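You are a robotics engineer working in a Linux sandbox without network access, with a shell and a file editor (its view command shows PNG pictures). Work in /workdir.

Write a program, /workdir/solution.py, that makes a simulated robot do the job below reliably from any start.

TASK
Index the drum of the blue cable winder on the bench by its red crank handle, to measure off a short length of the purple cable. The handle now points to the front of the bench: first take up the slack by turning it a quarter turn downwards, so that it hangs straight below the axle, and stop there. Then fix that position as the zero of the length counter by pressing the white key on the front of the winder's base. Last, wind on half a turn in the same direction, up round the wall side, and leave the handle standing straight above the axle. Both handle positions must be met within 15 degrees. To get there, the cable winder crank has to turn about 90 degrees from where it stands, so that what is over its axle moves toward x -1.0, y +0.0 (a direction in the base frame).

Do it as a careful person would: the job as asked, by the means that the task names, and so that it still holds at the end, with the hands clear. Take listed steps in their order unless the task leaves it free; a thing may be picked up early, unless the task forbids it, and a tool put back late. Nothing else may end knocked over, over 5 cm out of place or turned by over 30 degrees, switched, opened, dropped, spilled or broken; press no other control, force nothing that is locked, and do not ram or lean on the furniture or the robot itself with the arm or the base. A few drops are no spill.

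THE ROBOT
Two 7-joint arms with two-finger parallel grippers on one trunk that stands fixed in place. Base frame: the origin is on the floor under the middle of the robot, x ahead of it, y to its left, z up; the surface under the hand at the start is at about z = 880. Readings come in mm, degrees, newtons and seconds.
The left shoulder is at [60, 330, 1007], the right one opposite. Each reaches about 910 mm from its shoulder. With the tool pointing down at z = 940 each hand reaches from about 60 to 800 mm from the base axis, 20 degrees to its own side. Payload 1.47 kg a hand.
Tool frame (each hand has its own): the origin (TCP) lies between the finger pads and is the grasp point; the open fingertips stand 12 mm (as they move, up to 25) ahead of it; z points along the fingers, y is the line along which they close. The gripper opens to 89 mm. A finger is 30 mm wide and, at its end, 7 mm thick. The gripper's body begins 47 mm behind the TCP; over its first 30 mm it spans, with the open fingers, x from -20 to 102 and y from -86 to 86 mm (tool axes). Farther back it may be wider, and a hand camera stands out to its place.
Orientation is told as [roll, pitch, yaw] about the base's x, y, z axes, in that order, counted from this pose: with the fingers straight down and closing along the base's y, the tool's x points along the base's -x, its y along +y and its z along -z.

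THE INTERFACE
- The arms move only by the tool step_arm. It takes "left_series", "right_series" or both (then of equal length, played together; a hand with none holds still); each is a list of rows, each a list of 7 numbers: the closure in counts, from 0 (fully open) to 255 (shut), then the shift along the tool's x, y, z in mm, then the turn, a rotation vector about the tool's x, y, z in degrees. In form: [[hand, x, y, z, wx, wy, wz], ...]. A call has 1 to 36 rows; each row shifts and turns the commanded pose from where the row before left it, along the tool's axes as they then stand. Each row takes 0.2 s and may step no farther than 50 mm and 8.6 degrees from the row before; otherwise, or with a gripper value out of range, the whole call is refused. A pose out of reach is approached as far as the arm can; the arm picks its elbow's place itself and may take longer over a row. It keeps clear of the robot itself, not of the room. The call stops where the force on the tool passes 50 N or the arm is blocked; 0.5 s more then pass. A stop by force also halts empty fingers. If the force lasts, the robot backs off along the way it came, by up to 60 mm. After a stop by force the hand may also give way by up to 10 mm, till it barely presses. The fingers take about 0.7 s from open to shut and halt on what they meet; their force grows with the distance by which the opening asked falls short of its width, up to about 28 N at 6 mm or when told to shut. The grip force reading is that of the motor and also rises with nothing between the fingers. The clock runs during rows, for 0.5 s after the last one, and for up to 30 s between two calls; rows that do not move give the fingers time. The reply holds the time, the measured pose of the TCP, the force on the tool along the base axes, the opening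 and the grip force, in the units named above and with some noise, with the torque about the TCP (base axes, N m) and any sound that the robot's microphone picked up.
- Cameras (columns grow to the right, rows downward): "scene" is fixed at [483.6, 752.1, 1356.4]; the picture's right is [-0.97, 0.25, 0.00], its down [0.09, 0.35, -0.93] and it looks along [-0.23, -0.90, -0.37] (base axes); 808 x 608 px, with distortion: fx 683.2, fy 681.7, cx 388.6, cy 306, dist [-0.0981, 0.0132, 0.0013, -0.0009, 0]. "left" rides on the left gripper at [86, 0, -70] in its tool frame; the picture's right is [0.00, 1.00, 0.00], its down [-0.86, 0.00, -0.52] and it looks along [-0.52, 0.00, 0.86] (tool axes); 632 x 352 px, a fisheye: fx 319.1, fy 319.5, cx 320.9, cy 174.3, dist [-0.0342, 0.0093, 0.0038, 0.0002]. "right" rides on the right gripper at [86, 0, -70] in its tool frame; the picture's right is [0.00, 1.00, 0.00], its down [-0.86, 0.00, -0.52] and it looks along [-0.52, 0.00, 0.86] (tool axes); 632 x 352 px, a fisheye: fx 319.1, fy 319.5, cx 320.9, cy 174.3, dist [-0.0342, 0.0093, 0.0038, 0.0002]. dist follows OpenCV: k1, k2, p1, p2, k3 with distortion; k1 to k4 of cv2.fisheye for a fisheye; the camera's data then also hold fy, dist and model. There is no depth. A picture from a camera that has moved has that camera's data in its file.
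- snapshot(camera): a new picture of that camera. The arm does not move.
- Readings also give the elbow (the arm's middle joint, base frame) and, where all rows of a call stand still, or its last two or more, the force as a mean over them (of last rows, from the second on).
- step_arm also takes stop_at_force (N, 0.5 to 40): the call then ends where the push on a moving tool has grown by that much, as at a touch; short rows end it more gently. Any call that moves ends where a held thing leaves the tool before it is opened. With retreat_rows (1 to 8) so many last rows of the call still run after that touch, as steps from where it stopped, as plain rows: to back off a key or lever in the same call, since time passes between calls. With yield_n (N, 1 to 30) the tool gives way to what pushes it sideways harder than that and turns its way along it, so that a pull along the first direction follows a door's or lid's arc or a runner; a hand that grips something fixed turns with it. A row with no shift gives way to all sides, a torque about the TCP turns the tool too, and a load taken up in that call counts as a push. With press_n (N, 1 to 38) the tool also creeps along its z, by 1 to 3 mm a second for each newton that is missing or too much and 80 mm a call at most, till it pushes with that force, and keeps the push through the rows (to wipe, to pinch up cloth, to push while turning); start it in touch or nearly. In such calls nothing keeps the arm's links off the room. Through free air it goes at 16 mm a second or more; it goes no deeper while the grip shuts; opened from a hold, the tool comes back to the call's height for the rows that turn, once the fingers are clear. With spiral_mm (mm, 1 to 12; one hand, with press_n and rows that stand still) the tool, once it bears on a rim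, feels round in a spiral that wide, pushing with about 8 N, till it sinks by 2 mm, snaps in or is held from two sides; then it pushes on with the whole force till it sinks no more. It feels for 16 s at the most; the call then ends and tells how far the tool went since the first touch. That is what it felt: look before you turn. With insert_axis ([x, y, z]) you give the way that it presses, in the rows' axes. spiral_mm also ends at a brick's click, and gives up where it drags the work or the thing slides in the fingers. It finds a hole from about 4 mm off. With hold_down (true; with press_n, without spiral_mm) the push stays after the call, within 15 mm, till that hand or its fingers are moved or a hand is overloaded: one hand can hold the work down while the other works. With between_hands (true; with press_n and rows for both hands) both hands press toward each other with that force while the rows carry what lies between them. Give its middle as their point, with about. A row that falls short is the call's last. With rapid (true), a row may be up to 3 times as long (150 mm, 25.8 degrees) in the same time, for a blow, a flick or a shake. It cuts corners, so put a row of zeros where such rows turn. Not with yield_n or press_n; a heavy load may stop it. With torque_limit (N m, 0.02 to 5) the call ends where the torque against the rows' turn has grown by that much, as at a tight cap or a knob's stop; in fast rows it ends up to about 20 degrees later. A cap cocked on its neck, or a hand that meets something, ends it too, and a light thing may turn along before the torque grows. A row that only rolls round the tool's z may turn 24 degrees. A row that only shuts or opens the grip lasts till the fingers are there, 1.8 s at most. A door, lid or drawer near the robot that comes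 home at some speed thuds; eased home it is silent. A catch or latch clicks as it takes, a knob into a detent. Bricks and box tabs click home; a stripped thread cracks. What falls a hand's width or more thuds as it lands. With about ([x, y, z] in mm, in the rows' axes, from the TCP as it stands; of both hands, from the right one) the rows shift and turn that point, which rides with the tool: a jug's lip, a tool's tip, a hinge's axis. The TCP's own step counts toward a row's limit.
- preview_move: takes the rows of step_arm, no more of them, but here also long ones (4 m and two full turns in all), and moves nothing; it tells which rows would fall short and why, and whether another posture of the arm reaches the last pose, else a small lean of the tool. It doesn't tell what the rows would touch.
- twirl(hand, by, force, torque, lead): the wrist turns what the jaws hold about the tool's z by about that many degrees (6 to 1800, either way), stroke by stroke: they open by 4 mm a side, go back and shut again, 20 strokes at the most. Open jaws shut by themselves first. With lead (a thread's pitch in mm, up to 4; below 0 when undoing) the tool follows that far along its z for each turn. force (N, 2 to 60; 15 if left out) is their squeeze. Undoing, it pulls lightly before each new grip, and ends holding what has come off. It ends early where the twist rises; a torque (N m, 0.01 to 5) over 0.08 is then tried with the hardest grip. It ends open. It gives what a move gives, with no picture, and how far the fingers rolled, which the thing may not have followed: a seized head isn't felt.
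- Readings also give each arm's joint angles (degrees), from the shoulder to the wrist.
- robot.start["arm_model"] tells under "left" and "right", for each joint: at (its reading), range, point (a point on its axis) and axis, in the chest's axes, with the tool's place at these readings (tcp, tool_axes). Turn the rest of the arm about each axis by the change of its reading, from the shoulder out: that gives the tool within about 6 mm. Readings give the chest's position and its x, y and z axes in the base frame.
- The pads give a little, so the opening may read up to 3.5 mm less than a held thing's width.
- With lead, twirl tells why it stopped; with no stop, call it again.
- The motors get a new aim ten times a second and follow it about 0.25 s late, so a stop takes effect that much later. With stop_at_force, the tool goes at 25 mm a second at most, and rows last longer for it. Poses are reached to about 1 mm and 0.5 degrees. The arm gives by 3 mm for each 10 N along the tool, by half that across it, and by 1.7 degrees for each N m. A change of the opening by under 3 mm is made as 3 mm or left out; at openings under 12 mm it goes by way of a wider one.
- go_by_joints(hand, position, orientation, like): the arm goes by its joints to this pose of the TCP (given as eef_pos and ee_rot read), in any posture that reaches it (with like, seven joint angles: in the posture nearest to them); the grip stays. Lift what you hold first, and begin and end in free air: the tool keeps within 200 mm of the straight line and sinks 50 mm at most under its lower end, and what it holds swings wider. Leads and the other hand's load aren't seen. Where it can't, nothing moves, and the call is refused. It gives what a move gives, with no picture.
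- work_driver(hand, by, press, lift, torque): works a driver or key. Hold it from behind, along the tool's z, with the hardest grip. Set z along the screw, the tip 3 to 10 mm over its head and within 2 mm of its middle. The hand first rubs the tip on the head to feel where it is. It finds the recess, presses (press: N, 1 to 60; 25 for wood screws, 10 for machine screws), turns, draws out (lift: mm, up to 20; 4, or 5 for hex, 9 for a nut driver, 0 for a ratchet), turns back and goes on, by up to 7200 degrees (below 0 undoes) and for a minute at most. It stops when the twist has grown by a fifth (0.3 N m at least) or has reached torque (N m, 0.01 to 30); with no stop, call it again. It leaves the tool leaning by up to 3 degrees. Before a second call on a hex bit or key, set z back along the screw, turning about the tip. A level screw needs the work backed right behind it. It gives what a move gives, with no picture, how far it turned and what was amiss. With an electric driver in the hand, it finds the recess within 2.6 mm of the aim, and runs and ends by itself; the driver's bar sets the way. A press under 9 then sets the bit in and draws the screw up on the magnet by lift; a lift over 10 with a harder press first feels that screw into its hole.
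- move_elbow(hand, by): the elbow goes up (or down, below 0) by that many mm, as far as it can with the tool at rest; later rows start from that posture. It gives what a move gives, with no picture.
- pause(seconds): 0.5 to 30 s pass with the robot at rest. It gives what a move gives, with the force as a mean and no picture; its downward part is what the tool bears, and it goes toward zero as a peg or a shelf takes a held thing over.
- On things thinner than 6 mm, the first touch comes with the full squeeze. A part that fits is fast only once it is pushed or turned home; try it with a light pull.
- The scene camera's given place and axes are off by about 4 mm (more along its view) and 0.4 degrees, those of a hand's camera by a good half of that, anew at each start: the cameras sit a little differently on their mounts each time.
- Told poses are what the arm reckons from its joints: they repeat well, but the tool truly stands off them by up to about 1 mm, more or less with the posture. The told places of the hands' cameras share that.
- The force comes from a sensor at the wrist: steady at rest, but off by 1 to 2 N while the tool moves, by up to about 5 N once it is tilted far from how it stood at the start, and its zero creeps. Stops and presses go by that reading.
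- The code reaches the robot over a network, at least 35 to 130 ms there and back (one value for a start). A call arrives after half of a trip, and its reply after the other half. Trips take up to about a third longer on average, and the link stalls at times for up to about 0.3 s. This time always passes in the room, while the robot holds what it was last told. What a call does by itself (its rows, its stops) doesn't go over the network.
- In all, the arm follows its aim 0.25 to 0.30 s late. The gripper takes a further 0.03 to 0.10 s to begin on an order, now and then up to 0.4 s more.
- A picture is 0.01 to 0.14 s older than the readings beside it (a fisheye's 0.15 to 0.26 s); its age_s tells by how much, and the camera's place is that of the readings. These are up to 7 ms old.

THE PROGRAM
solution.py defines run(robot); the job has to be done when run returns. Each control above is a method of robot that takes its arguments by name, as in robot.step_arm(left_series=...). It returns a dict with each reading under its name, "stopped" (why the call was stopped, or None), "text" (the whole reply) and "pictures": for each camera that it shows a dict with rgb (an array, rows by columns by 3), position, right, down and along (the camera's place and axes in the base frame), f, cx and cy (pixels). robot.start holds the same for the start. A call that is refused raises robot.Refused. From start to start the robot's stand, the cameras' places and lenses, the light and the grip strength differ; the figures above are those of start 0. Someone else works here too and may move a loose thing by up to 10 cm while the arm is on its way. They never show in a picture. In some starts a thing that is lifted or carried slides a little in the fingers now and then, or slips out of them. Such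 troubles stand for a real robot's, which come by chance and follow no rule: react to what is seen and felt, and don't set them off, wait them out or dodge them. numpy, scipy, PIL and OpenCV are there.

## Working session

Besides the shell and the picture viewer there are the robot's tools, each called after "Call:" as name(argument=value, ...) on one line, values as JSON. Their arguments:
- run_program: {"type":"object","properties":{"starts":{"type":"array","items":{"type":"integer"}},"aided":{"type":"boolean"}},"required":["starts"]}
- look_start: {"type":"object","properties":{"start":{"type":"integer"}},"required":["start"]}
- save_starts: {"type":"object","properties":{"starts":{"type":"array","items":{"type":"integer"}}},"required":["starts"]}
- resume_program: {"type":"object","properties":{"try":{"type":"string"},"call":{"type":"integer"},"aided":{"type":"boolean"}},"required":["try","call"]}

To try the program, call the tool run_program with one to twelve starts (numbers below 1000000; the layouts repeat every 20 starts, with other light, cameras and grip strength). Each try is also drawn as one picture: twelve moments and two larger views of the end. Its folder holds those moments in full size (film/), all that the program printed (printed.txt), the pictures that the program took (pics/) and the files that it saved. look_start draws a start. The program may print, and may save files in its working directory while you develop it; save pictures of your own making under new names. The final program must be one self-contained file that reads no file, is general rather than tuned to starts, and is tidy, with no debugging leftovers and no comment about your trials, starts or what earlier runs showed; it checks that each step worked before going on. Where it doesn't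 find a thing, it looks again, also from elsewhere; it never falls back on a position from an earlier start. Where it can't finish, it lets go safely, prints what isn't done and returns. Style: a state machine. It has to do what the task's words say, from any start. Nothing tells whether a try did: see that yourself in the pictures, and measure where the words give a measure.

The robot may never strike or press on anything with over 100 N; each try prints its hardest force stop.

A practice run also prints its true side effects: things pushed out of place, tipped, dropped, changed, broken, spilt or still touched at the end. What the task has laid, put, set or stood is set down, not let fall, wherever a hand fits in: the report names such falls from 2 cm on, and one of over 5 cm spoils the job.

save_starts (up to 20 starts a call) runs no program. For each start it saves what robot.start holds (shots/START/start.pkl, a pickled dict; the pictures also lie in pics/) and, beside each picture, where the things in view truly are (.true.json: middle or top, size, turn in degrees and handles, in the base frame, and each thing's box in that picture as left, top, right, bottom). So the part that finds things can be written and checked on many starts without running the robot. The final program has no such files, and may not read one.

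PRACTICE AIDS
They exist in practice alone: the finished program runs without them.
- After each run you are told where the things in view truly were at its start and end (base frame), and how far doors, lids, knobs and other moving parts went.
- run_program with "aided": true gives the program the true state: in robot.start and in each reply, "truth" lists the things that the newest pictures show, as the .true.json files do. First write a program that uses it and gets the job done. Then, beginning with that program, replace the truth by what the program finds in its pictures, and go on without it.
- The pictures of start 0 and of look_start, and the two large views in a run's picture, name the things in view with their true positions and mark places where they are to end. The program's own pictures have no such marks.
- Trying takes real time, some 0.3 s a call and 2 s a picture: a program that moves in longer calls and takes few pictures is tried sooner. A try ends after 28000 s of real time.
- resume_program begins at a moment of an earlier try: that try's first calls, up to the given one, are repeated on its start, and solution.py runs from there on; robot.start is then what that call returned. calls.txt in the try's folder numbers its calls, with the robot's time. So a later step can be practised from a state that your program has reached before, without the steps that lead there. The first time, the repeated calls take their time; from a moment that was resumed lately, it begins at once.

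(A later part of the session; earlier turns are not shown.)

View /workdir/v1.png

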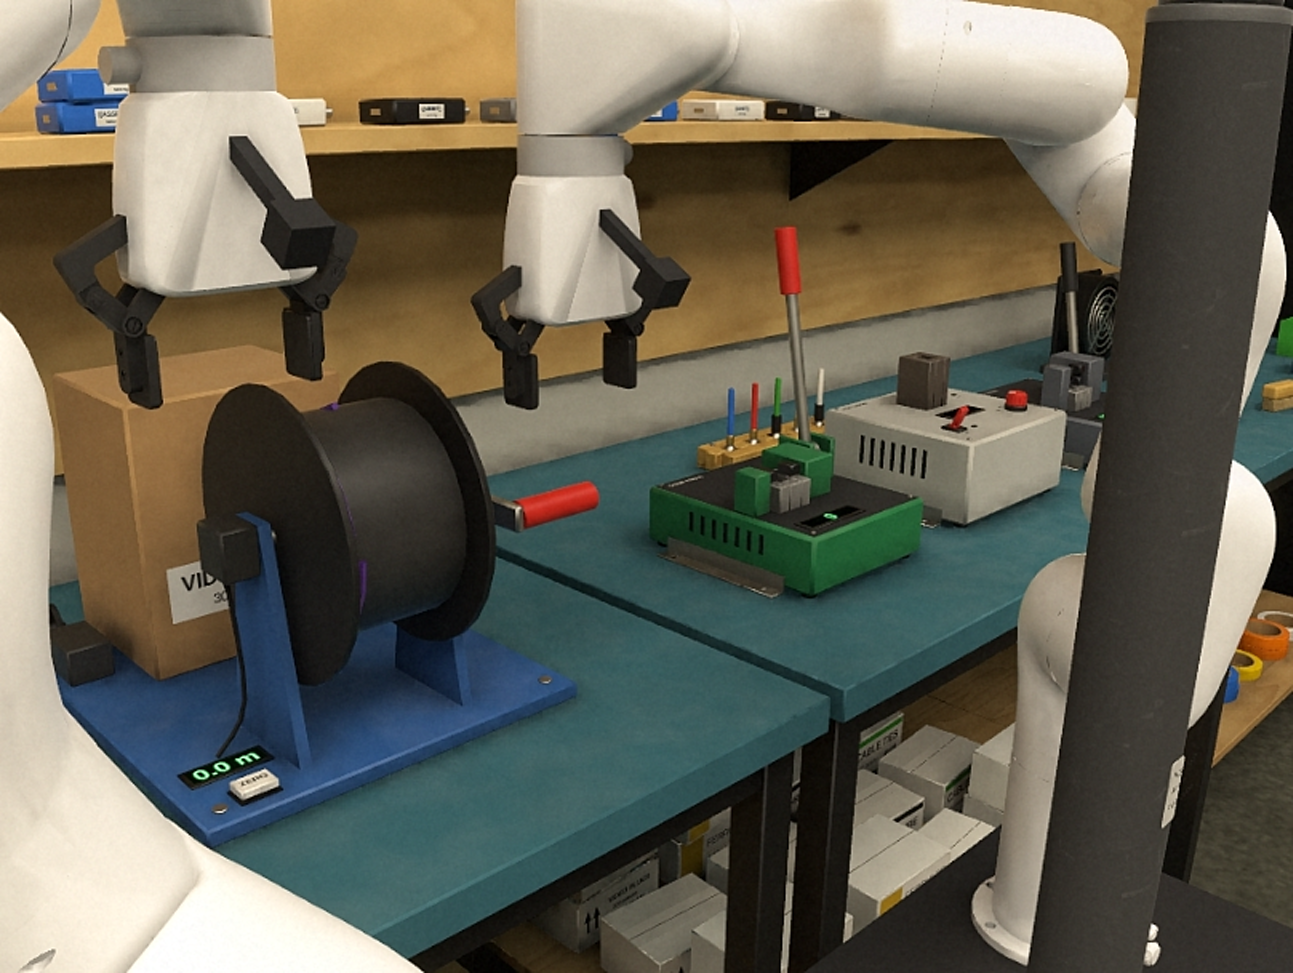

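View /workdir/v2.png

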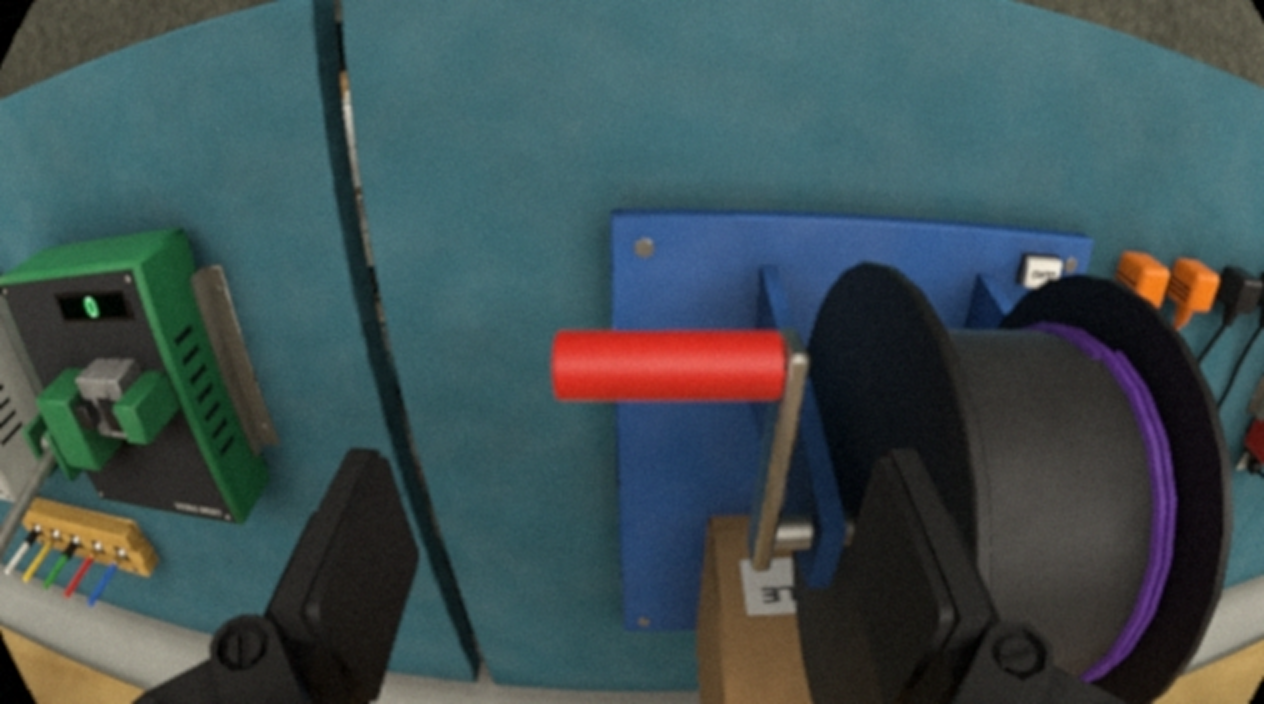

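```bash
cd /workdir; cat > geo.py <<'E'
import json,pickle,numpy as np,cv2
def load(s): return pickle.load(open(f'shots/{s}/start.pkl','rb'))
def truth(s):
    th={}
    for c in ('scene','left','right'):
        for t in json.load(open(f'shots/{s}/pics/000_{c}.true.json'))['things']: th.setdefault(t['name'],t)
    return th
def pivot(s): return np.array(truth(s)['cable winder crank']['pivot'])
def K(c): return np.array([[c['f'],0,c['cx']],[0,c.get('fy',c['f']),c['cy']],[0,0,1.]])
def Rm(c): return np.array([c['right'],c['down'],c['along']],float)
def proj(c,P):
    P=np.atleast_2d(P).astype(float); q=(P-np.array(c['position']))@Rm(c).T
    d=np.array(c['dist'],float)
    if c['model']=='fisheye':
        r=np.hypot(q[:,0],q[:,1]); th=np.arctan2(r,q[:,2]); td=th*(1+d[0]*th**2+d[1]*th**4+d[2]*th**6+d[3]*th**8)
        s=td/np.maximum(r,1e-9)
        return np.c_[c['cx']+c['f']*q[:,0]*s,c['cy']+c['fy']*q[:,1]*s]
    return cv2.projectPoints(q,np.zeros(3),np.zeros(3),K(c),d)[0][:,0]
def ray(c,uv):
    uv=np.atleast_2d(uv).astype(float)[:,None]; d=np.array(c['dist'],float)
    n=cv2.fisheye.undistortPoints(uv,K(c),d)[:,0] if c['model']=='fisheye' else cv2.undistortPoints(uv,K(c),d)[:,0]
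    v=np.c_[n,np.ones(len(n))]@Rm(c); return v/np.linalg.norm(v,axis=1,keepdims=True)
def onplane(c,uv,ax,val):
    r=ray(c,uv); p=np.array(c['position']); return p+r*((val-p[ax])/r[:,ax])[:,None]
def tri(obs):
    A=np.zeros((3,3));b=np.zeros(3)
    for p,r in obs:
        M=np.eye(3)-np.outer(r,r);A+=M;b+=M@p
    return np.linalg.solve(A,b)
def relcam(s,name):
    c=dict(load(s)['pictures'][name]); p=pivot(s).copy(); p[2]=0; c['position']=np.array(c['position'])-p; return c
E
python - <<'E'
from geo import *
np.set_printoptions(precision=1,suppress=True)
a=relcam(11,'scene'); b=relcam(4,'right')
def T(n,u,v):
    u=(np.array(u)+.5)/1.6-.5; v=(np.array(v)+.5)/2-.5
    p=tri([(a['position'],ray(a,u)[0]),(b['position'],ray(b,v)[0])]); print(n,p,proj(a,p)-u,proj(b,p)-v)
T('base front right top',(576,684),(613,213))
T('base front left top',(210,833),(1090,240))
T('screw r',(545,680),(644,247))
T('screw l',(220,809),(1071,265))
T('key',(255,780),(1042,272))
T('handle end',(592,494),(556,366))
T('handle root',(524,513),(783,366))
T('press front left top',(812,538),(182,232))
T('press back left top',(650,487),(235,520))
T('post r foot',(465,704),(768,268))
# lever
b0=relcam(0,'right'); 
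def T0(n,u,v):
    u=(np.array(u)+.5)/1.6-.5
    p=tri([(a['position'],ray(a,u)[0]),(b0['position'],ray(b0,v)[0])]); print(n,p,proj(a,p)-u,proj(b0,p)-v)
T0('lever tip',(786,229),(17,329))
T0('lever red root',(791,293),(31,292))
T0('lever root',(803,440),(68,215))
s0=relcam(0,'scene')
def T1(n,u,v):
    u=(np.array(u)+.5)/1.6-.5
    p=tri([(a['position'],ray(a,u)[0]),(s0['position'],ray(s0,v)[0])]); print(n,p,proj(a,p)-u,proj(s0,p)-v)
T1('lever tip',(786,229),(151,118))
T1('box front left top',(127,408),(18,322))
T1('box front left bottom',(163,676),(66,548))
T1('enc front left top',(222,536),(232,374))
T1('enc front left bot',(226,584),(234,409))
T1('left post front foot',(300,768),(275,512))
E
```

```text
base front right top [ -77.7 -167.   892.1] [[2.9 0.7]] [[2.4 2.6]]
base front left top [-76.9 168.1 891.5] [[2.  1.6]] [[1.  1.7]]
screw r [ -57.2 -149.3  894.2] [[2.7 0.8]] [[2.1 2.5]]
screw l [-58.4 151.7 895.4] [[1.5 1.3]] [[0.8 1.3]]
key [-54.  120.4 903.5] [[2.2 1.8]] [[1.2 2. ]]
handle end [ -82.1 -180.7 1060.8] [[1.7 0.7]] [[2.2 2.8]]
handle root [ -85.6 -104.6 1063.8] [[0.3 0.2]] [[0.3 0.6]]
press front left top [-116.  -415.9  970.7] [[-4.8  2. ]] [[-5.6 -2.4]]
press back left top [ 143.8 -478.5  950.8] [[4.7 0.1]] [[4.1 3. ]]
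post r foot [-43.8 -74.1 892.5] [[2.4 1.2]] [[1.7 2.4]]
lever tip [ 101.1 -640.7 1233.2] [[ 1.3 -0.7]] [[1.4 0.4]]
lever red root [  76.6 -626.4 1164.9] [[ 2.3 -0.9]] [[2.3 0.9]]
lever root [  30.7 -606.2 1006.9] [[ 4.2 -1.1]] [[3.4 1.9]]
lever tip [  85.4 -617.8 1233.6] [[-0.1  0.5]] [[-0.1 -0.5]]
box front left top [ 155.2  102.4 1141.1] [[ 0.1 -0.6]] [[0.1 0.9]]
box front left bottom [159.5  99.6 903. ] [[-0.1  0.3]] [[-0.1 -0.4]]
enc front left top [ -15.8  110.6 1078.3] [[-0.3  1.3]] [[-0.4 -1.6]]
enc front left bot [ -14.6  110.8 1042.2] [[-0.3  0.9]] [[-0.3 -1.1]]
left post front foot [-45.5  82.7 897.1] [[-0.  0.]] [[-0.1 -0. ]]
```

```bash
cd /workdir; cat > overlay.py <<'E'
from geo import *
def line(im,c,a,b,col,S):
    P=np.linspace(a,b,20); uv=(proj(c,P)+.5)*S-.5
    cv2.polylines(im,[np.round(uv).astype(np.int32)],False,col,1,cv2.LINE_AA)
def box(im,c,lo,hi,col,S):
    import itertools
    for ax in range(3):
        o=[i for i in range(3) if i!=ax]
        for u,v in itertools.product((lo,hi),(lo,hi)):
            a=np.zeros(3);a[o[0]]=u[o[0]];a[o[1]]=v[o[1]];b=a.copy();a[ax]=lo[ax];b[ax]=hi[ax];line(im,c,a,b,col,S)
def circ(im,c,cen,r,col,S):
    t=np.linspace(0,2*np.pi,80);P=np.array(cen)+np.c_[r*np.cos(t),0*t,r*np.sin(t)];uv=(proj(c,P)+.5)*S-.5
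    cv2.polylines(im,[np.round(uv).astype(np.int32)],False,col,1,cv2.LINE_AA)
def draw(c,S):
    im=cv2.resize(c['rgb'][:,:,::-1],None,fx=S,fy=S,interpolation=cv2.INTER_CUBIC)
    im=(255*(im/255.)**0.7).astype(np.uint8)
    Y=(0,255,255)
    box(im,c,[-80,-170,880],[330,170,895],Y,S)
    circ(im,c,[-85,-105,1062],12,Y,S);circ(im,c,[-85,-185,1062],12,Y,S)
    circ(im,c,[0,-62,1062],125,Y,S);circ(im,c,[0,62,1062],125,Y,S)
    box(im,c,[-65,106,897],[-45,134,905],Y,S)
    box(im,c,[155,-100,895],[320,100,1141],Y,S)
    box(im,c,[-18,85,1044],[18,111,1080],Y,S)
    return im
if __name__=='__main__':
    a=draw(relcam(11,'scene'),2)[330:1150,0:1264];b=draw(relcam(0,'right'),2)
    cv2.imwrite('v1.png',np.vstack([a,b]))
E
python overlay.py
```

```text
(no output)
```

View /workdir/v1.png

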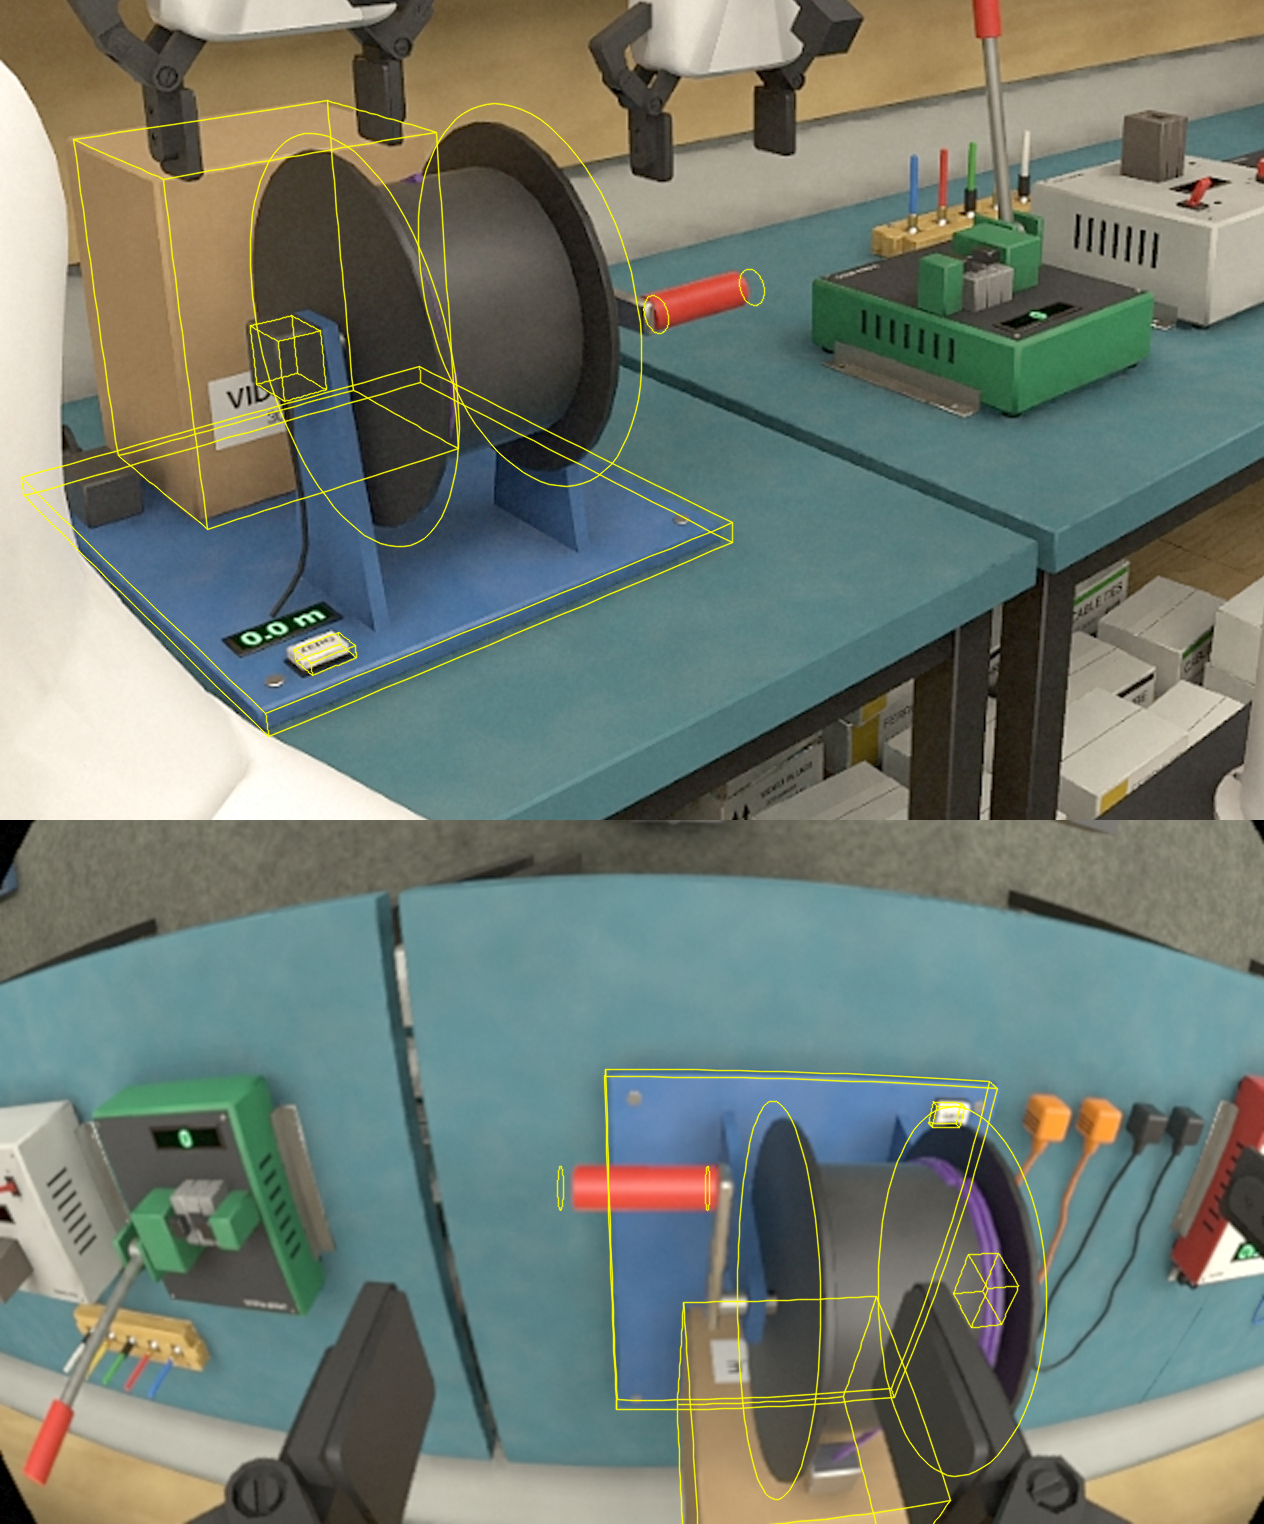

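```bash
cd /workdir; cat > kin.py <<'E'
from geo import *
from scipy.spatial.transform import Rotation as Ro
from scipy.optimize import least_squares
np.set_printoptions(precision=1,suppress=True,linewidth=160)
AM=load(0)['arm_model']
def fk(h,q):
    m=AM[h];R=np.eye(3);t=np.zeros(3);pts=[]
    for i in range(7):
        p=np.array(m['point'][i]);a=np.array(m['axis'][i]);a=a/np.linalg.norm(a)
        pts.append(R@p+t+[0,0,1007])
        Ri=Ro.from_rotvec(a*np.radians(q[i]-m['at'][i])).as_matrix()
        t=t+R@(p-Ri@p);R=R@Ri
    return R@np.array(m['tcp'])+t+[0,0,1007],R@np.array(m['tool_axes']).T,np.array(pts)
def ik(h,p,R,q0,w=0.02,free7=True):
    lo,hi=np.array(AM[h]['range']).T.copy()
    if free7: lo[6],hi[6]=-720,720
    def f(q):
        a,B,_=fk(h,q);return np.r_[a-p,200*Ro.from_matrix(B@R.T).as_rotvec(),w*(q-q0)]
    r=least_squares(f,np.clip(q0,lo+.1,hi-.1),bounds=(lo,hi));return r.x,np.linalg.norm(r.fun[:6])
def crank_pose(piv,ang,tilt=20,y=-150):
    a=np.radians(ang);u=np.array([-np.sin(a),0,np.cos(a)]);Y=np.array([0,1.,0]);t=np.radians(tilt)
    z=Y*np.cos(t)+u*np.sin(t);x=-u*np.cos(t)+Y*np.sin(t)
    return np.array(piv)+85*u+y*Y,np.c_[x,np.cross(z,x),z]
if __name__=='__main__':
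  for piv in ([500,80,1062],[550,30,1062],[500,-20,1062]):
    q=np.array(AM['right']['at'])
    q,e=ik('right',*crank_pose(piv,270),q)
    Q={270:(q,e)}
    for seq in (range(255,89,-15),range(285,361,15)):
        q=Q[270][0]
        for a in seq:
            q,e=ik('right',*crank_pose(piv,a),q);Q[a]=(q,e)
    for a in range(90,361,45):
        pts=fk('right',Q[a][0])[2];print(piv,a,Q[a][0],round(Q[a][1],1),'elbow',pts[3],'wrist',pts[5])
E
python kin.py
```

```text
[500, 80, 1062] 90 [ 17.2   6.8 -16.4 126.4  78.  105.1 -44.8] 0.0 elbow [ 145.1 -319.2 1292. ] wrist [ 448.7 -320.4 1115.6]
[500, 80, 1062] 135 [ 19.    6.3 -15.6 127.4  73.7  89.2 -88. ] 0.0 elbow [ 142.4 -316.5 1292.7] wrist [ 444.1 -302.8 1113.6]
[500, 80, 1062] 180 [  20.5    6.9  -14.3  127.5   80.8   73.  -131.6] 0.0 elbow [ 144.7 -312.2 1291.8] wrist [ 443.1 -284.7 1108.8]
[500, 80, 1062] 225 [  20.7    7.8  -13.4  126.    95.9   65.9 -178.5] 0.0 elbow [ 148.7 -309.4 1290.4] wrist [ 448.6 -275.9 1110.7]
[500, 80, 1062] 270 [  19.8    7.4  -13.6  125.4  109.6   72.1 -225.3] 0.0 elbow [ 147.2 -311.8 1291. ] wrist [ 450.4 -283.7 1116.2]
[500, 80, 1062] 315 [  18.4    6.4  -14.7  126.9  113.8   87.8 -268.8] 0.0 elbow [ 142.9 -316.5 1292.5] wrist [ 445.6 -301.4 1115.2]
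[500, 80, 1062] 360 [  17.1    6.4  -16.1  127.9  106.7  104.1 -312.1] 0.0 elbow [ 143.2 -319.6 1292.6] wrist [ 443.5 -319.4 1110.5]
[550, 30, 1062] 90 [ 10.7  16.  -17.8 114.8  75.6 113.  -44. ] 0.0 elbow [ 189.3 -321.9 1275. ] wrist [ 498.  -370.6 1114.9]
[550, 30, 1062] 135 [ 12.9  15.1 -17.6 116.1  70.6  97.2 -88. ] 0.0 elbow [ 185.2 -317.6 1276.7] wrist [ 494.1 -352.9 1113.6]
[550, 30, 1062] 180 [  14.3   15.2  -16.5  116.9   77.    80.8 -130.8] 0.0 elbow [ 185.1 -313.6 1276.6] wrist [ 492.5 -334.9 1108.1]
[550, 30, 1062] 225 [  13.9   15.7  -14.8  116.    91.4   73.  -176. ] 0.0 elbow [ 187.7 -312.3 1275.2] wrist [ 496.3 -326.  1108.3]
[550, 30, 1062] 270 [  12.2   15.4  -13.9  115.6  105.1   78.1 -221.5] 0.0 elbow [ 186.8 -315.5 1275.9] wrist [ 497.1 -332.5 1112.5]
[550, 30, 1062] 315 [  10.3   14.8  -14.3  116.7  110.4   93.3 -264.6] 0.0 elbow [ 184.1 -320.5 1277.3] wrist [ 492.2 -349.5 1111.3]
[550, 30, 1062] 360 [   8.9   15.1  -15.4  117.1  104.7  110.1 -308.3] 0.0 elbow [ 186.  -324.3 1276.6] wrist [ 490.3 -368.1 1106.9]
[500, -20, 1062] 90 [  9.6   9.1 -23.8 123.4  68.2 116.8 -48.1] 0.0 elbow [ 156.2 -335.1 1288.6] wrist [ 451.7 -419.3 1118.6]
[500, -20, 1062] 135 [ 11.2   7.8 -22.6 125.2  64.2 100.3 -91.9] 0.0 elbow [ 150.  -332.8 1290.7] wrist [ 447.5 -401.1 1117. ]
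[500, -20, 1062] 180 [  12.2    7.5  -21.1  126.6   71.6   84.1 -134.3] 0.0 elbow [ 148.8 -330.  1291.1] wrist [ 445.6 -383.8 1111.3]
[500, -20, 1062] 225 [  12.1    7.9  -19.7  126.1   86.4   77.2 -178.9] 0.0 elbow [ 150.7 -328.7 1290.4] wrist [ 448.9 -375.9 1111.1]
[500, -20, 1062] 270 [  10.7    7.6  -19.3  125.8   99.7   83.3 -223.3] 0.0 elbow [ 149.6 -330.7 1290.8] wrist [ 448.6 -383.  1114.2]
[500, -20, 1062] 315 [   8.8    7.4  -20.   126.5  104.4   98.8 -265.8] 0.0 elbow [ 148.1 -334.5 1291.2] wrist [ 443.1 -400.1 1112.5]
[500, -20, 1062] 360 [   7.     8.3  -21.1  126.2   97.9  115.6 -310. ] 0.0 elbow [ 152.1 -337.7 1289.9] wrist [ 441.7 -418.7 1108.6]
```

```bash
cd /workdir; cat > solution.py <<'E'
import numpy as np
from scipy.spatial.transform import Rotation as Ro
import pickle
np.set_printoptions(precision=1,suppress=True,linewidth=160)
DOWN=np.diag([-1.,1,-1])
class B:
    def __init__(s,robot): s.r=robot; s.last=robot.start; s.grip={'left':0,'right':0}; s.n=0; s.log=[]
    def pose(s,h): return np.array(s.last[h+'_eef_pos']),Ro.from_euler('xyz',s.last[h+'_ee_rot'],degrees=True).as_matrix()@DOWN
    def rows(s,h,poses,start=None):
        p,R=start or s.pose(h); out=[]
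        for q,S in poses:
            out.append([s.grip[h],*(R.T@(q-p)),*Ro.from_matrix(R.T@S).as_rotvec(degrees=True)]); p,R=q,S
        return [[float(v) for v in r] for r in out]
    def play(s,h,rows,tag='',**kw):
        for i in range(0,len(rows),36):
            s.last=r=s.r.step_arm(**{h+'_series':rows[i:i+36]},**kw)
            print(tag,h,r['t'],r[h+'_eef_pos'],r[h+'_ee_rot'],'F',r[h+'_wrist_force'],'T',r[h+'_wrist_torque'],'w',r[h+'_grip_width'],r[h+'_finger_force'],'q',r[h+'_joint angles'],r['stopped'],list(r['pictures']),[l for l in r['text'].split('\n') if not l.startswith(('left_','right_','chest','t:'))])
            if r['stopped']: break
    def move(s,h,q,S=None,mm=30,deg=8,tag='',**kw):
        p,R=s.pose(h); S=R if S is None else S; q=np.array(q,float)
        w=Ro.from_matrix(R.T@S).as_rotvec(); n=int(max(1,np.ceil(np.linalg.norm(q-p)/mm),np.ceil(np.degrees(np.linalg.norm(w))/deg)))
        s.play(h,s.rows(h,[(p+(q-p)*k/n,R@Ro.from_rotvec(w*k/n).as_matrix()) for k in range(1,n+1)]),tag,**kw)
    def jaws(s,h,c):
        s.grip[h]=c; s.play(h,[[c,0,0,0,0,0,0]]*3,'jaws')
    def snap(s,c,tag):
        r=s.r.snapshot(camera=c); s.log.append((tag,c,r['pictures'][c],r.get('truth')))
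        print('snap',tag,c,[(t['name'],t['now']) for t in r.get('truth',[]) if 'winder' in t['name']] if isinstance(r.get('truth'),list) else r.get('truth'))
def crank_pose(piv,ang,tilt=25,y=-150,r=85):
    a=np.radians(ang);u=np.array([-np.sin(a),0,np.cos(a)]);Y=np.array([0,1.,0]);t=np.radians(tilt)
    z=Y*np.cos(t)+u*np.sin(t);x=u*np.cos(t)-Y*np.sin(t)
    return np.array(piv)+r*u+y*Y,np.c_[x,np.cross(z,x),z]
def run(robot):
    b=B(robot); tr=robot.start['truth']; print(tr if not isinstance(tr,list) else len(tr))
    th={t['name']:t for t in tr}
    piv=np.array(th['cable winder crank']['pivot']); key=np.array(th['cable winder zero key']['handles'][0])
    b.move('right',piv+[-150,-200,200],DOWN,tag='survey'); b.snap('right','a')
    b.move('right',piv+[-50,-200,200],DOWN,tag='survey'); b.snap('right','b')
    b.move('right',piv+[-85,-240,180],DOWN,tag='survey'); 
    b.play('right',[[0,0,0,0,0,0,20]]*10,'roll')
    p,R=crank_pose(piv,90,y=-230)
    b.move('right',p+[0,0,150],R@Ro.from_euler('z',-90,degrees=True).as_matrix(),tag='tilt')
    b.move('right',p+[0,0,150],R,tag='tilt'); b.snap('right','c')
    b.move('right',p,R,tag='pre'); b.snap('right','d'); b.snap('scene','d')
    pickle.dump(b.log,open('log.pkl','wb'))
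E
python - <<'E'
from kin import *
from solution import crank_pose as cp
for piv in ([500,80,1062],[550,30,1062],[500,-20,1062]):
    q=np.array([17,7,-16,126,78,105,135.])
    for a in range(90,361,15):
        q,e=ik('right',*cp(piv,a),q)
        if a%45==0: pts=fk('right',q)[2];print(piv,a,q,round(e,1),'elbow',pts[3],'wrist',pts[5])
# approach path
piv=np.array([500,80,1062]);q=np.array(AM['right']['at']);D=np.diag([-1.,1,-1])
p=piv+[-85,-240,180];q,e=ik('right',p,D,q);print(q)
R=D
for k in range(10):
    R=R@Ro.from_euler('z',20,degrees=True).as_matrix();q,e=ik('right',p,R,q)
print(q)
p2,R2=cp(piv,90,y=-230);p2=p2+[0,0,150]
for S in (R2@Ro.from_euler('z',-90,degrees=True).as_matrix(),R2):
    w=Ro.from_matrix(R.T@S).as_rotvec();print(np.degrees(np.linalg.norm(w)))
    for k in range(1,6):
        q,e=ik('right',p+(p2-p)*k/5,R@Ro.from_rotvec(w*k/5).as_matrix(),q);print(q,e)
    p,R=p2,S
E
```

```text
[500, 80, 1062] 90 [ 16.6  10.6 -15.7 121.5  75.5 109.4 135.2] 0.0 elbow [ 163.2 -314.1 1285.7] wrist [ 470.5 -316.5 1115.7]
[500, 80, 1062] 135 [ 19.1   7.3 -14.9 123.9  69.3  89.9  94.6] 0.0 elbow [ 147.1 -314.1 1291.1] wrist [ 456.2 -296.2 1125.5]
[500, 80, 1062] 180 [ 21.3   5.  -13.3 127.1  76.5  68.6  52.5] 0.0 elbow [ 135.5 -313.5 1294.4] wrist [ 439.6 -274.1 1123.3]
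[500, 80, 1062] 225 [ 22.3   4.7 -12.3 127.7  96.3  58.3   2.8] 0.0 elbow [ 133.6 -311.9 1294.8] wrist [ 435.  -261.6 1121.8]
[500, 80, 1062] 270 [ 21.4   4.6 -13.  128.4 114.9  66.8 -47.8] 0.0 elbow [ 133.7 -313.7 1294.9] wrist [ 434.4 -272.1 1118.4]
[500, 80, 1062] 315 [ 19.5   5.7 -14.6 130.  119.6  88.  -91.6] 0.0 elbow [ 139.4 -315.8 1293.5] wrist [ 433.9 -294.6 1103.4]
[500, 80, 1062] 360 [  17.8    9.   -16.5  128.5  110.5  108.8 -134. ] 0.0 elbow [ 155.3 -315.  1288.5] wrist [ 445.3 -316.  1090.5]
[550, 30, 1062] 90 [ 10.6  19.7 -17.5 109.5  73.6 117.2 136. ] 0.0 elbow [ 206.4 -318.6 1265.9] wrist [ 519.8 -366.8 1114.9]
[550, 30, 1062] 135 [ 13.6  16.2 -17.6 112.4  66.7  98.1  94.1] 0.0 elbow [ 189.9 -314.9 1274.4] wrist [ 506.6 -345.9 1125.9]
[550, 30, 1062] 180 [ 15.9  13.3 -16.6 116.7  73.1  76.9  52.5] 0.0 elbow [ 175.9 -312.5 1280.6] wrist [ 489.7 -324.1 1123.4]
[550, 30, 1062] 225 [ 16.4  12.4 -15.1 118.4  91.3  65.9   5.1] 0.0 elbow [ 171.8 -311.4 1282.2] wrist [ 483.  -311.7 1119.5]
[550, 30, 1062] 270 [ 15.   12.4 -14.8 119.3 109.6  73.1 -43.6] 0.0 elbow [ 172.3 -313.8 1282.2] wrist [ 480.7 -320.4 1114.4]
[550, 30, 1062] 315 [ 12.6  13.9 -15.5 120.3 116.   93.3 -87. ] 0.0 elbow [ 179.5 -317.6 1279.3] wrist [ 480.1 -342.  1099.5]
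[550, 30, 1062] 360 [  10.8   17.5  -17.   117.9  108.9  114.4 -129.5] 0.0 elbow [ 196.2 -319.6 1271.4] wrist [ 491.4 -364.2 1086.6]
[500, -20, 1062] 90 [  8.2  12.7 -21.5 118.6  66.1 120.5 131.3] 0.0 elbow [ 173.7 -333.  1282. ] wrist [ 473.9 -414.9 1119.2]
[500, -20, 1062] 135 [ 10.3   8.5 -20.4 122.   60.4 100.5  90. ] 0.0 elbow [ 153.5 -331.6 1289.5] wrist [ 459.9 -393.7 1129.5]
[500, -20, 1062] 180 [ 12.    5.  -18.9 126.6  67.9  79.6  49.1] 0.0 elbow [ 137.  -331.  1294.5] wrist [ 442.5 -372.6 1126.5]
[500, -20, 1062] 225 [ 12.6   3.9 -17.8 128.7  86.3  69.6   2.6] 0.0 elbow [ 131.7 -330.4 1295.8] wrist [ 435.2 -361.6 1122. ]
[500, -20, 1062] 270 [ 11.4   4.2 -18.1 129.6 103.8  77.7 -44.9] 0.0 elbow [ 132.8 -331.9 1295.6] wrist [ 431.8 -370.9 1115.7]
[500, -20, 1062] 315 [  9.1   6.3 -19.3 130.1 109.4  98.4 -87.9] 0.0 elbow [ 143.  -334.3 1292.8] wrist [ 430.8 -392.5 1100.3]
[500, -20, 1062] 360 [   6.9   10.6  -20.5  127.1  101.5  119.5 -131.5] 0.0 elbow [ 163.7 -335.9 1285.9] wrist [ 443.1 -415.  1088.3]
[  31.7   -6.5   -5.4   77.5   -0.6  109.  -153.8]
[ 21.2  -6.5   3.9  77.5   0.5 109.   45.2]
98.42105811814949
[ 16.1  -0.9  -1.6  73.   17.7 116.   48.3] 0.003921890740978722
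[ 10.8   2.3  -6.1  75.5  34.6 120.4  52.4] 0.0024503857884830478
[  6.8   3.2  -9.4  84.1  49.7 122.4  56.6] 0.002184529107108129
[  4.1   2.6 -11.7  96.4  63.  123.   60.4] 0.0025898881178179193
[  2.6   0.9 -13.1 110.7  75.5 122.7  64.1] 0.0029034041876692227
89.99999999999999
[  2.6   0.9 -13.1 110.7  75.5 122.7  82.1] 0.0023820393192464937
[  2.6   0.9 -13.1 110.7  75.5 122.7 100.1] 0.0023819627844238337
[  2.7   0.9 -13.2 110.7  75.5 122.7 118.1] 0.002381774766100005
[  2.7   0.9 -13.2 110.7  75.5 122.7 136.1] 0.0023815970663206096
[  2.7   0.9 -13.2 110.7  75.5 122.7 154.1] 0.002381450644789235
```

Call:
run_program(starts=[0], aided=true)

```text
start 0: the program ran to its end; ended at 15 s after 12 calls; force stops 0; side effects: none; picture: runs/002_start0/film.png
truly, at the start (base frame, mm): cable winder crank middle [499.0, 78.0, 1062.0], turned to 90.0 degrees (shut 0.0, open 360.0); cable winder zero key middle [445.0, 200.0, 902.0], slid to -0.0 (shut 0.0, open 3.0); worn power lead second plug middle [456.0, 310.0, 897.0], turned -90.0 degrees; worn power lead first plug middle [456.0, 380.0, 897.0], turned -90.0 degrees; power lead second plug middle [456.0, 455.0, 897.0], turned -90.0 degrees
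truly, at the end (base frame, mm): cable winder crank middle [499.0, 78.0, 1062.0], turned to 90.0 degrees (shut 0.0, open 360.0); cable winder zero key middle [445.0, 200.0, 902.0], slid to -0.0 (shut 0.0, open 3.0); crimp press left die middle [510.0, -438.0, 987.0], slid to -0.0 (shut 0.0, open 7.0); worn power lead second plug middle [456.0, 310.0, 897.0], turned -90.0 degrees; crimp press right die middle [510.0, -482.0, 987.0], slid to -0.0 (shut 0.0, open 7.0); worn power lead first plug middle [456.0, 380.0, 897.0], turned -90.0 degrees; power lead second plug middle [456.0, 455.0, 897.0], turned -90.0 degrees; crimp press lever middle [578.0, -560.0, 1141.0], turned to -0.0 degrees (shut 0.0, open 75.0)
truly, parts that move: cable winder crank turns from 0 (shut) to 360 (open) degrees: 90 at the start, 90 to 90 on the way, 90 at the end; cable winder zero key slides from 0 (shut) to 3 (open) mm: -0 at the start, -0 to -0 on the way, -0 at the end; crimp press left die slides from 0 (shut) to 7 (open) mm: -0 at the start, -0 to -0 on the way, -0 at the end; crimp press right die slides from 0 (shut) to 7 (open) mm: -0 at the start, -0 to -0 on the way, -0 at the end; crimp press lever turns from 0 (shut) to 75 (open) degrees: -0 at the start, -0 to -0 on the way, -0 at the end
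5
survey right 1.3 [350.1, -120.3, 1261.7] [0.0, 0.0, 0.1] F [-0.2, -0.1, 0.2] T [0.01, -0.03, 0.01] w 88.7 0.0 q [35.8, -10.9, 0.0, 78.2, 0.0, 112.7, -144.2] None [] ["right joints allow a turn about the tool's z of: [320.0, -30.0]"]
snap a right [('cable winder crank', 90.0), ('cable winder zero key', -0.0)]
survey right 2.9 [450.1, -120.0, 1261.9] [0.0, 0.0, 0.0] F [0.1, -0.1, -0.3] T [0.02, 0.02, 0.0] w 88.7 0.1 q [31.6, 7.9, -4.0, 56.4, 0.6, 115.8, -152.1] None [] ["right joints allow a turn about the tool's z of: [330.0, -20.0]"]
snap b right [('cable winder crank', 90.0), ('cable winder zero key', -0.0)]
survey right 4.2 [414.0, -159.6, 1242.4] [0.0, -0.1, 0.0] F [0.0, 0.0, 0.3] T [-0.01, 0.0, -0.01] w 88.7 0.0 q [30.8, -6.7, -4.4, 77.6, -0.6, 108.9, -153.8] None [] ["right joints allow a turn about the tool's z of: [330.0, -20.0]"]
roll right 6.8 [415.0, -159.8, 1242.3] [0.0, -0.1, 159.8] F [0.1, -0.3, -0.1] T [0.04, 0.01, 0.0] w 88.7 0.1 q [18.6, -6.4, 6.1, 77.4, 0.8, 109.1, 45.1] None [] ["right joints allow a turn about the tool's z of: [130.0, -220.0]"]
tilt right 10.1 [414.5, -150.5, 1212.5] [137.0, -90.0, -22.0] F [0.0, -0.4, 0.2] T [-0.09, 0.02, 0.02] w 88.7 0.1 q [0.5, 0.8, -11.1, 110.8, 75.5, 122.7, 64.2] None [] ["right joints allow a turn about the tool's z of: [110.0, -230.0]"]
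tilt right 13.1 [415.2, -149.9, 1212.0] [89.8, 0.1, 25.0] F [-0.1, -0.2, 0.1] T [-0.08, 0.01, 0.02] w 88.7 0.0 q [0.3, 0.9, -10.8, 110.6, 75.4, 122.7, 154.2] None [] ["right joints allow a turn about the tool's z of: [20.0, -320.0]"]
snap c right [('cable winder crank', 90.0), ('cable winder zero key', -0.0)]
pre right 15.0 [415.7, -149.5, 1061.1] [90.1, -0.2, 25.1] F [0.1, -0.2, -0.1] T [-0.05, 0.03, 0.05] w 88.7 0.2 q [0.4, 11.6, -10.1, 119.7, 67.0, 116.5, 132.5] None [] ["right joints allow a turn about the tool's z of: [40.0, -300.0]"]
snap d right [('cable winder crank', 90.0), ('cable winder zero key', -0.0)]
snap d scene [('cable winder crank', 90.0), ('cable winder zero key', -0.0)]
```

```bash
cd /workdir; ls -R runs/002_start0 | head -50; cat runs/002_start0/calls.txt; python - <<'E'
import cv2,glob,numpy as np
f=sorted(glob.glob('runs/002_start0/pics/*right.png'));print(f)
ims=[cv2.imread(x) for x in f[-4:]]
cv2.imwrite('v1.png',np.vstack([np.hstack(ims[:2]),np.hstack(ims[2:])]))
E
```

```text
runs/002_start0:
calls.txt
film
film.png
log.pkl
pics
printed.txt
solution.py

runs/002_start0/film:
00_0s.png
01_0s.png
02_7s.png
03_7s.png
04_7s.png
05_13s.png
06_13s.png
07_15s.png
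08_15s.png
09_15s.png
10_15s.png
11_15s.png

runs/002_start0/pics:
000_left.json
000_left.png
000_right.json
000_right.png
000_scene.json
000_scene.png
002_right.json
002_right.png
004_right.json
004_right.png
011_right.json
011_right.png
013_right.json
013_right.png
014_scene.json
014_scene.png
1 1.3 s step_arm
2 1.3 s snapshot
3 2.9 s step_arm
4 3.0 s snapshot
5 4.2 s step_arm
6 6.8 s step_arm
7 10.1 s step_arm
8 13.1 s step_arm
9 13.2 s snapshot
10 15.0 s step_arm
11 15.1 s snapshot
12 15.2 s snapshot
['runs/002_start0/pics/000_right.png', 'runs/002_start0/pics/002_right.png', 'runs/002_start0/pics/004_right.png', 'runs/002_start0/pics/011_right.png', 'runs/002_start0/pics/013_right.png']
```

View /workdir/runs/002_start0/film.png

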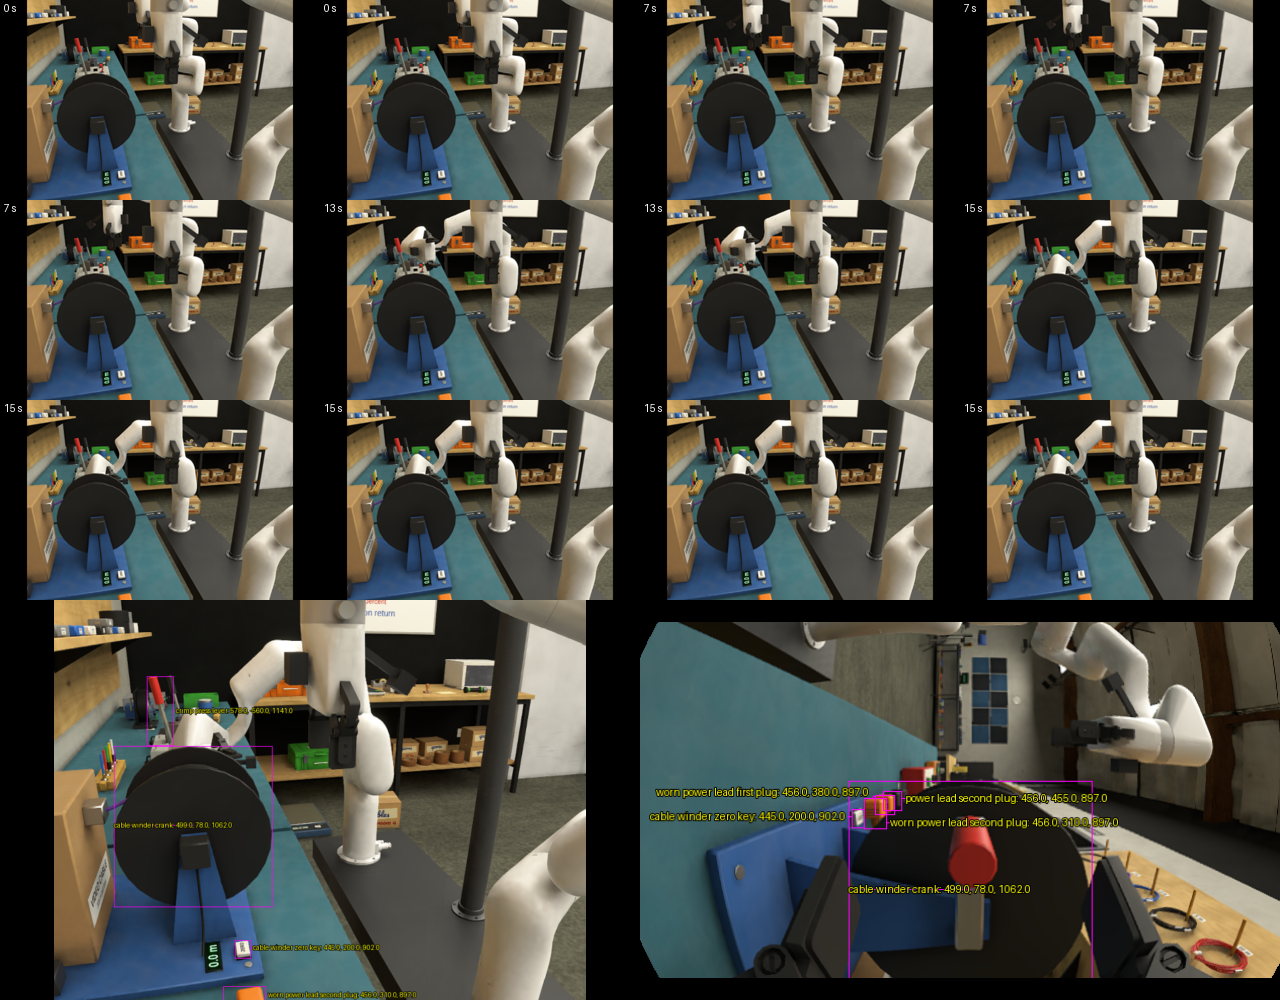

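View /workdir/v1.png

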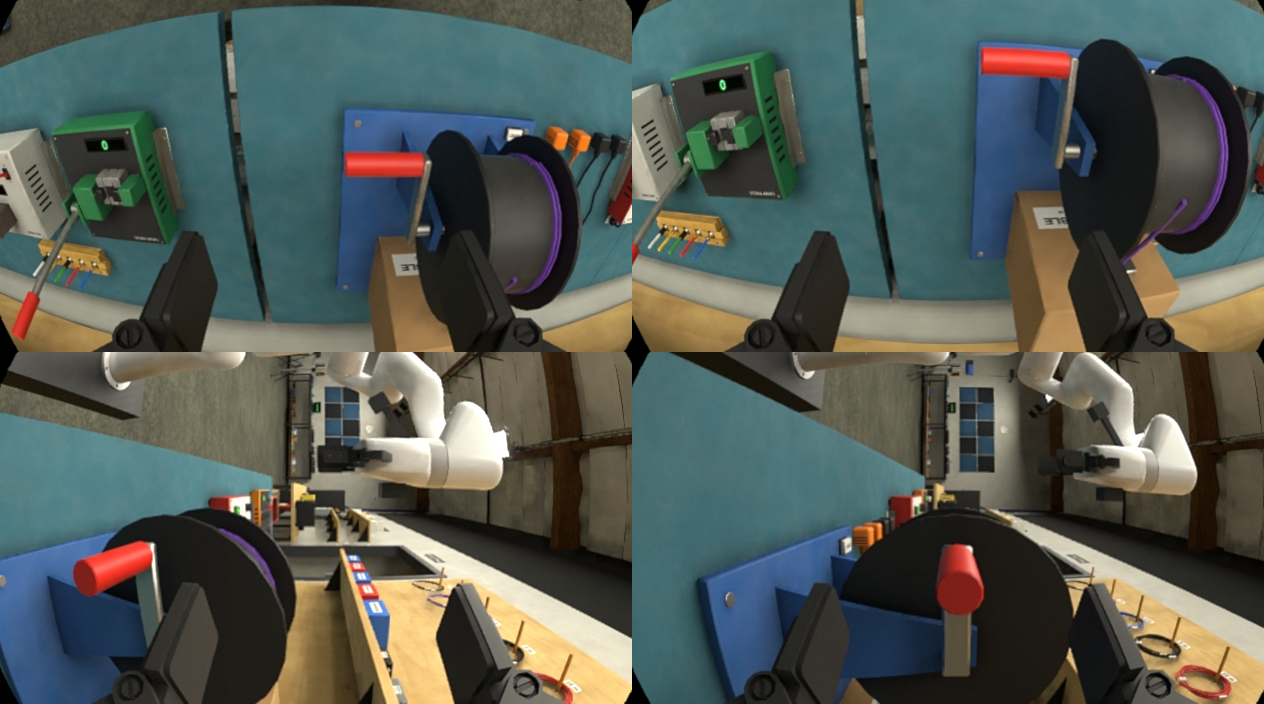

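```bash
cd /workdir; python - <<'E'
s=open('solution.py').read()
s=s[:s.index('def run(robot)')]
open('explore_lib.py','w').write(s)
s+='''def run(robot):
    b=B(robot)
    piv=np.array([500,80,1062.]); key=np.array([445,200,905.])
    b.move('right',*crank_pose(piv,90),mm=15,tag='in'); b.snap('right','in')
    b.jaws('right',255); b.snap('right','held')
    b.play('right',[[255,0,0,0,0,0,0]]*3,'still')
    for a in range(90,180,30):
        b.play('right',b.rows('right',[crank_pose(piv,a+k) for k in range(5,31,5)],crank_pose(piv,a)),'turn%d'%(a+30))
    b.snap('right','bottom'); b.snap('scene','bottom')
    b.jaws('right',0)
    b.move('right',*crank_pose(piv,180,y=-215),mm=15,tag='out'); b.snap('right','out')
    b.move('left',key+[-110,40,220],DOWN,tag='lk'); b.snap('left','k1')
    S=Ro.from_euler('xyz',[-22,-15,0],degrees=True).as_matrix()@DOWN
    b.jaws('left',255)
    b.move('left',key-S[:,2]*120,S,tag='lk'); b.snap('left','k2'); b.snap('scene','k2')
    b.move('left',key-S[:,2]*50,S,tag='lk'); b.snap('left','k3'); b.snap('scene','k3')
    pickle.dump(b.log,open('log.pkl','wb'))
'''
open('solution.py','w').write(s)
E
```

```text
(no output)
```

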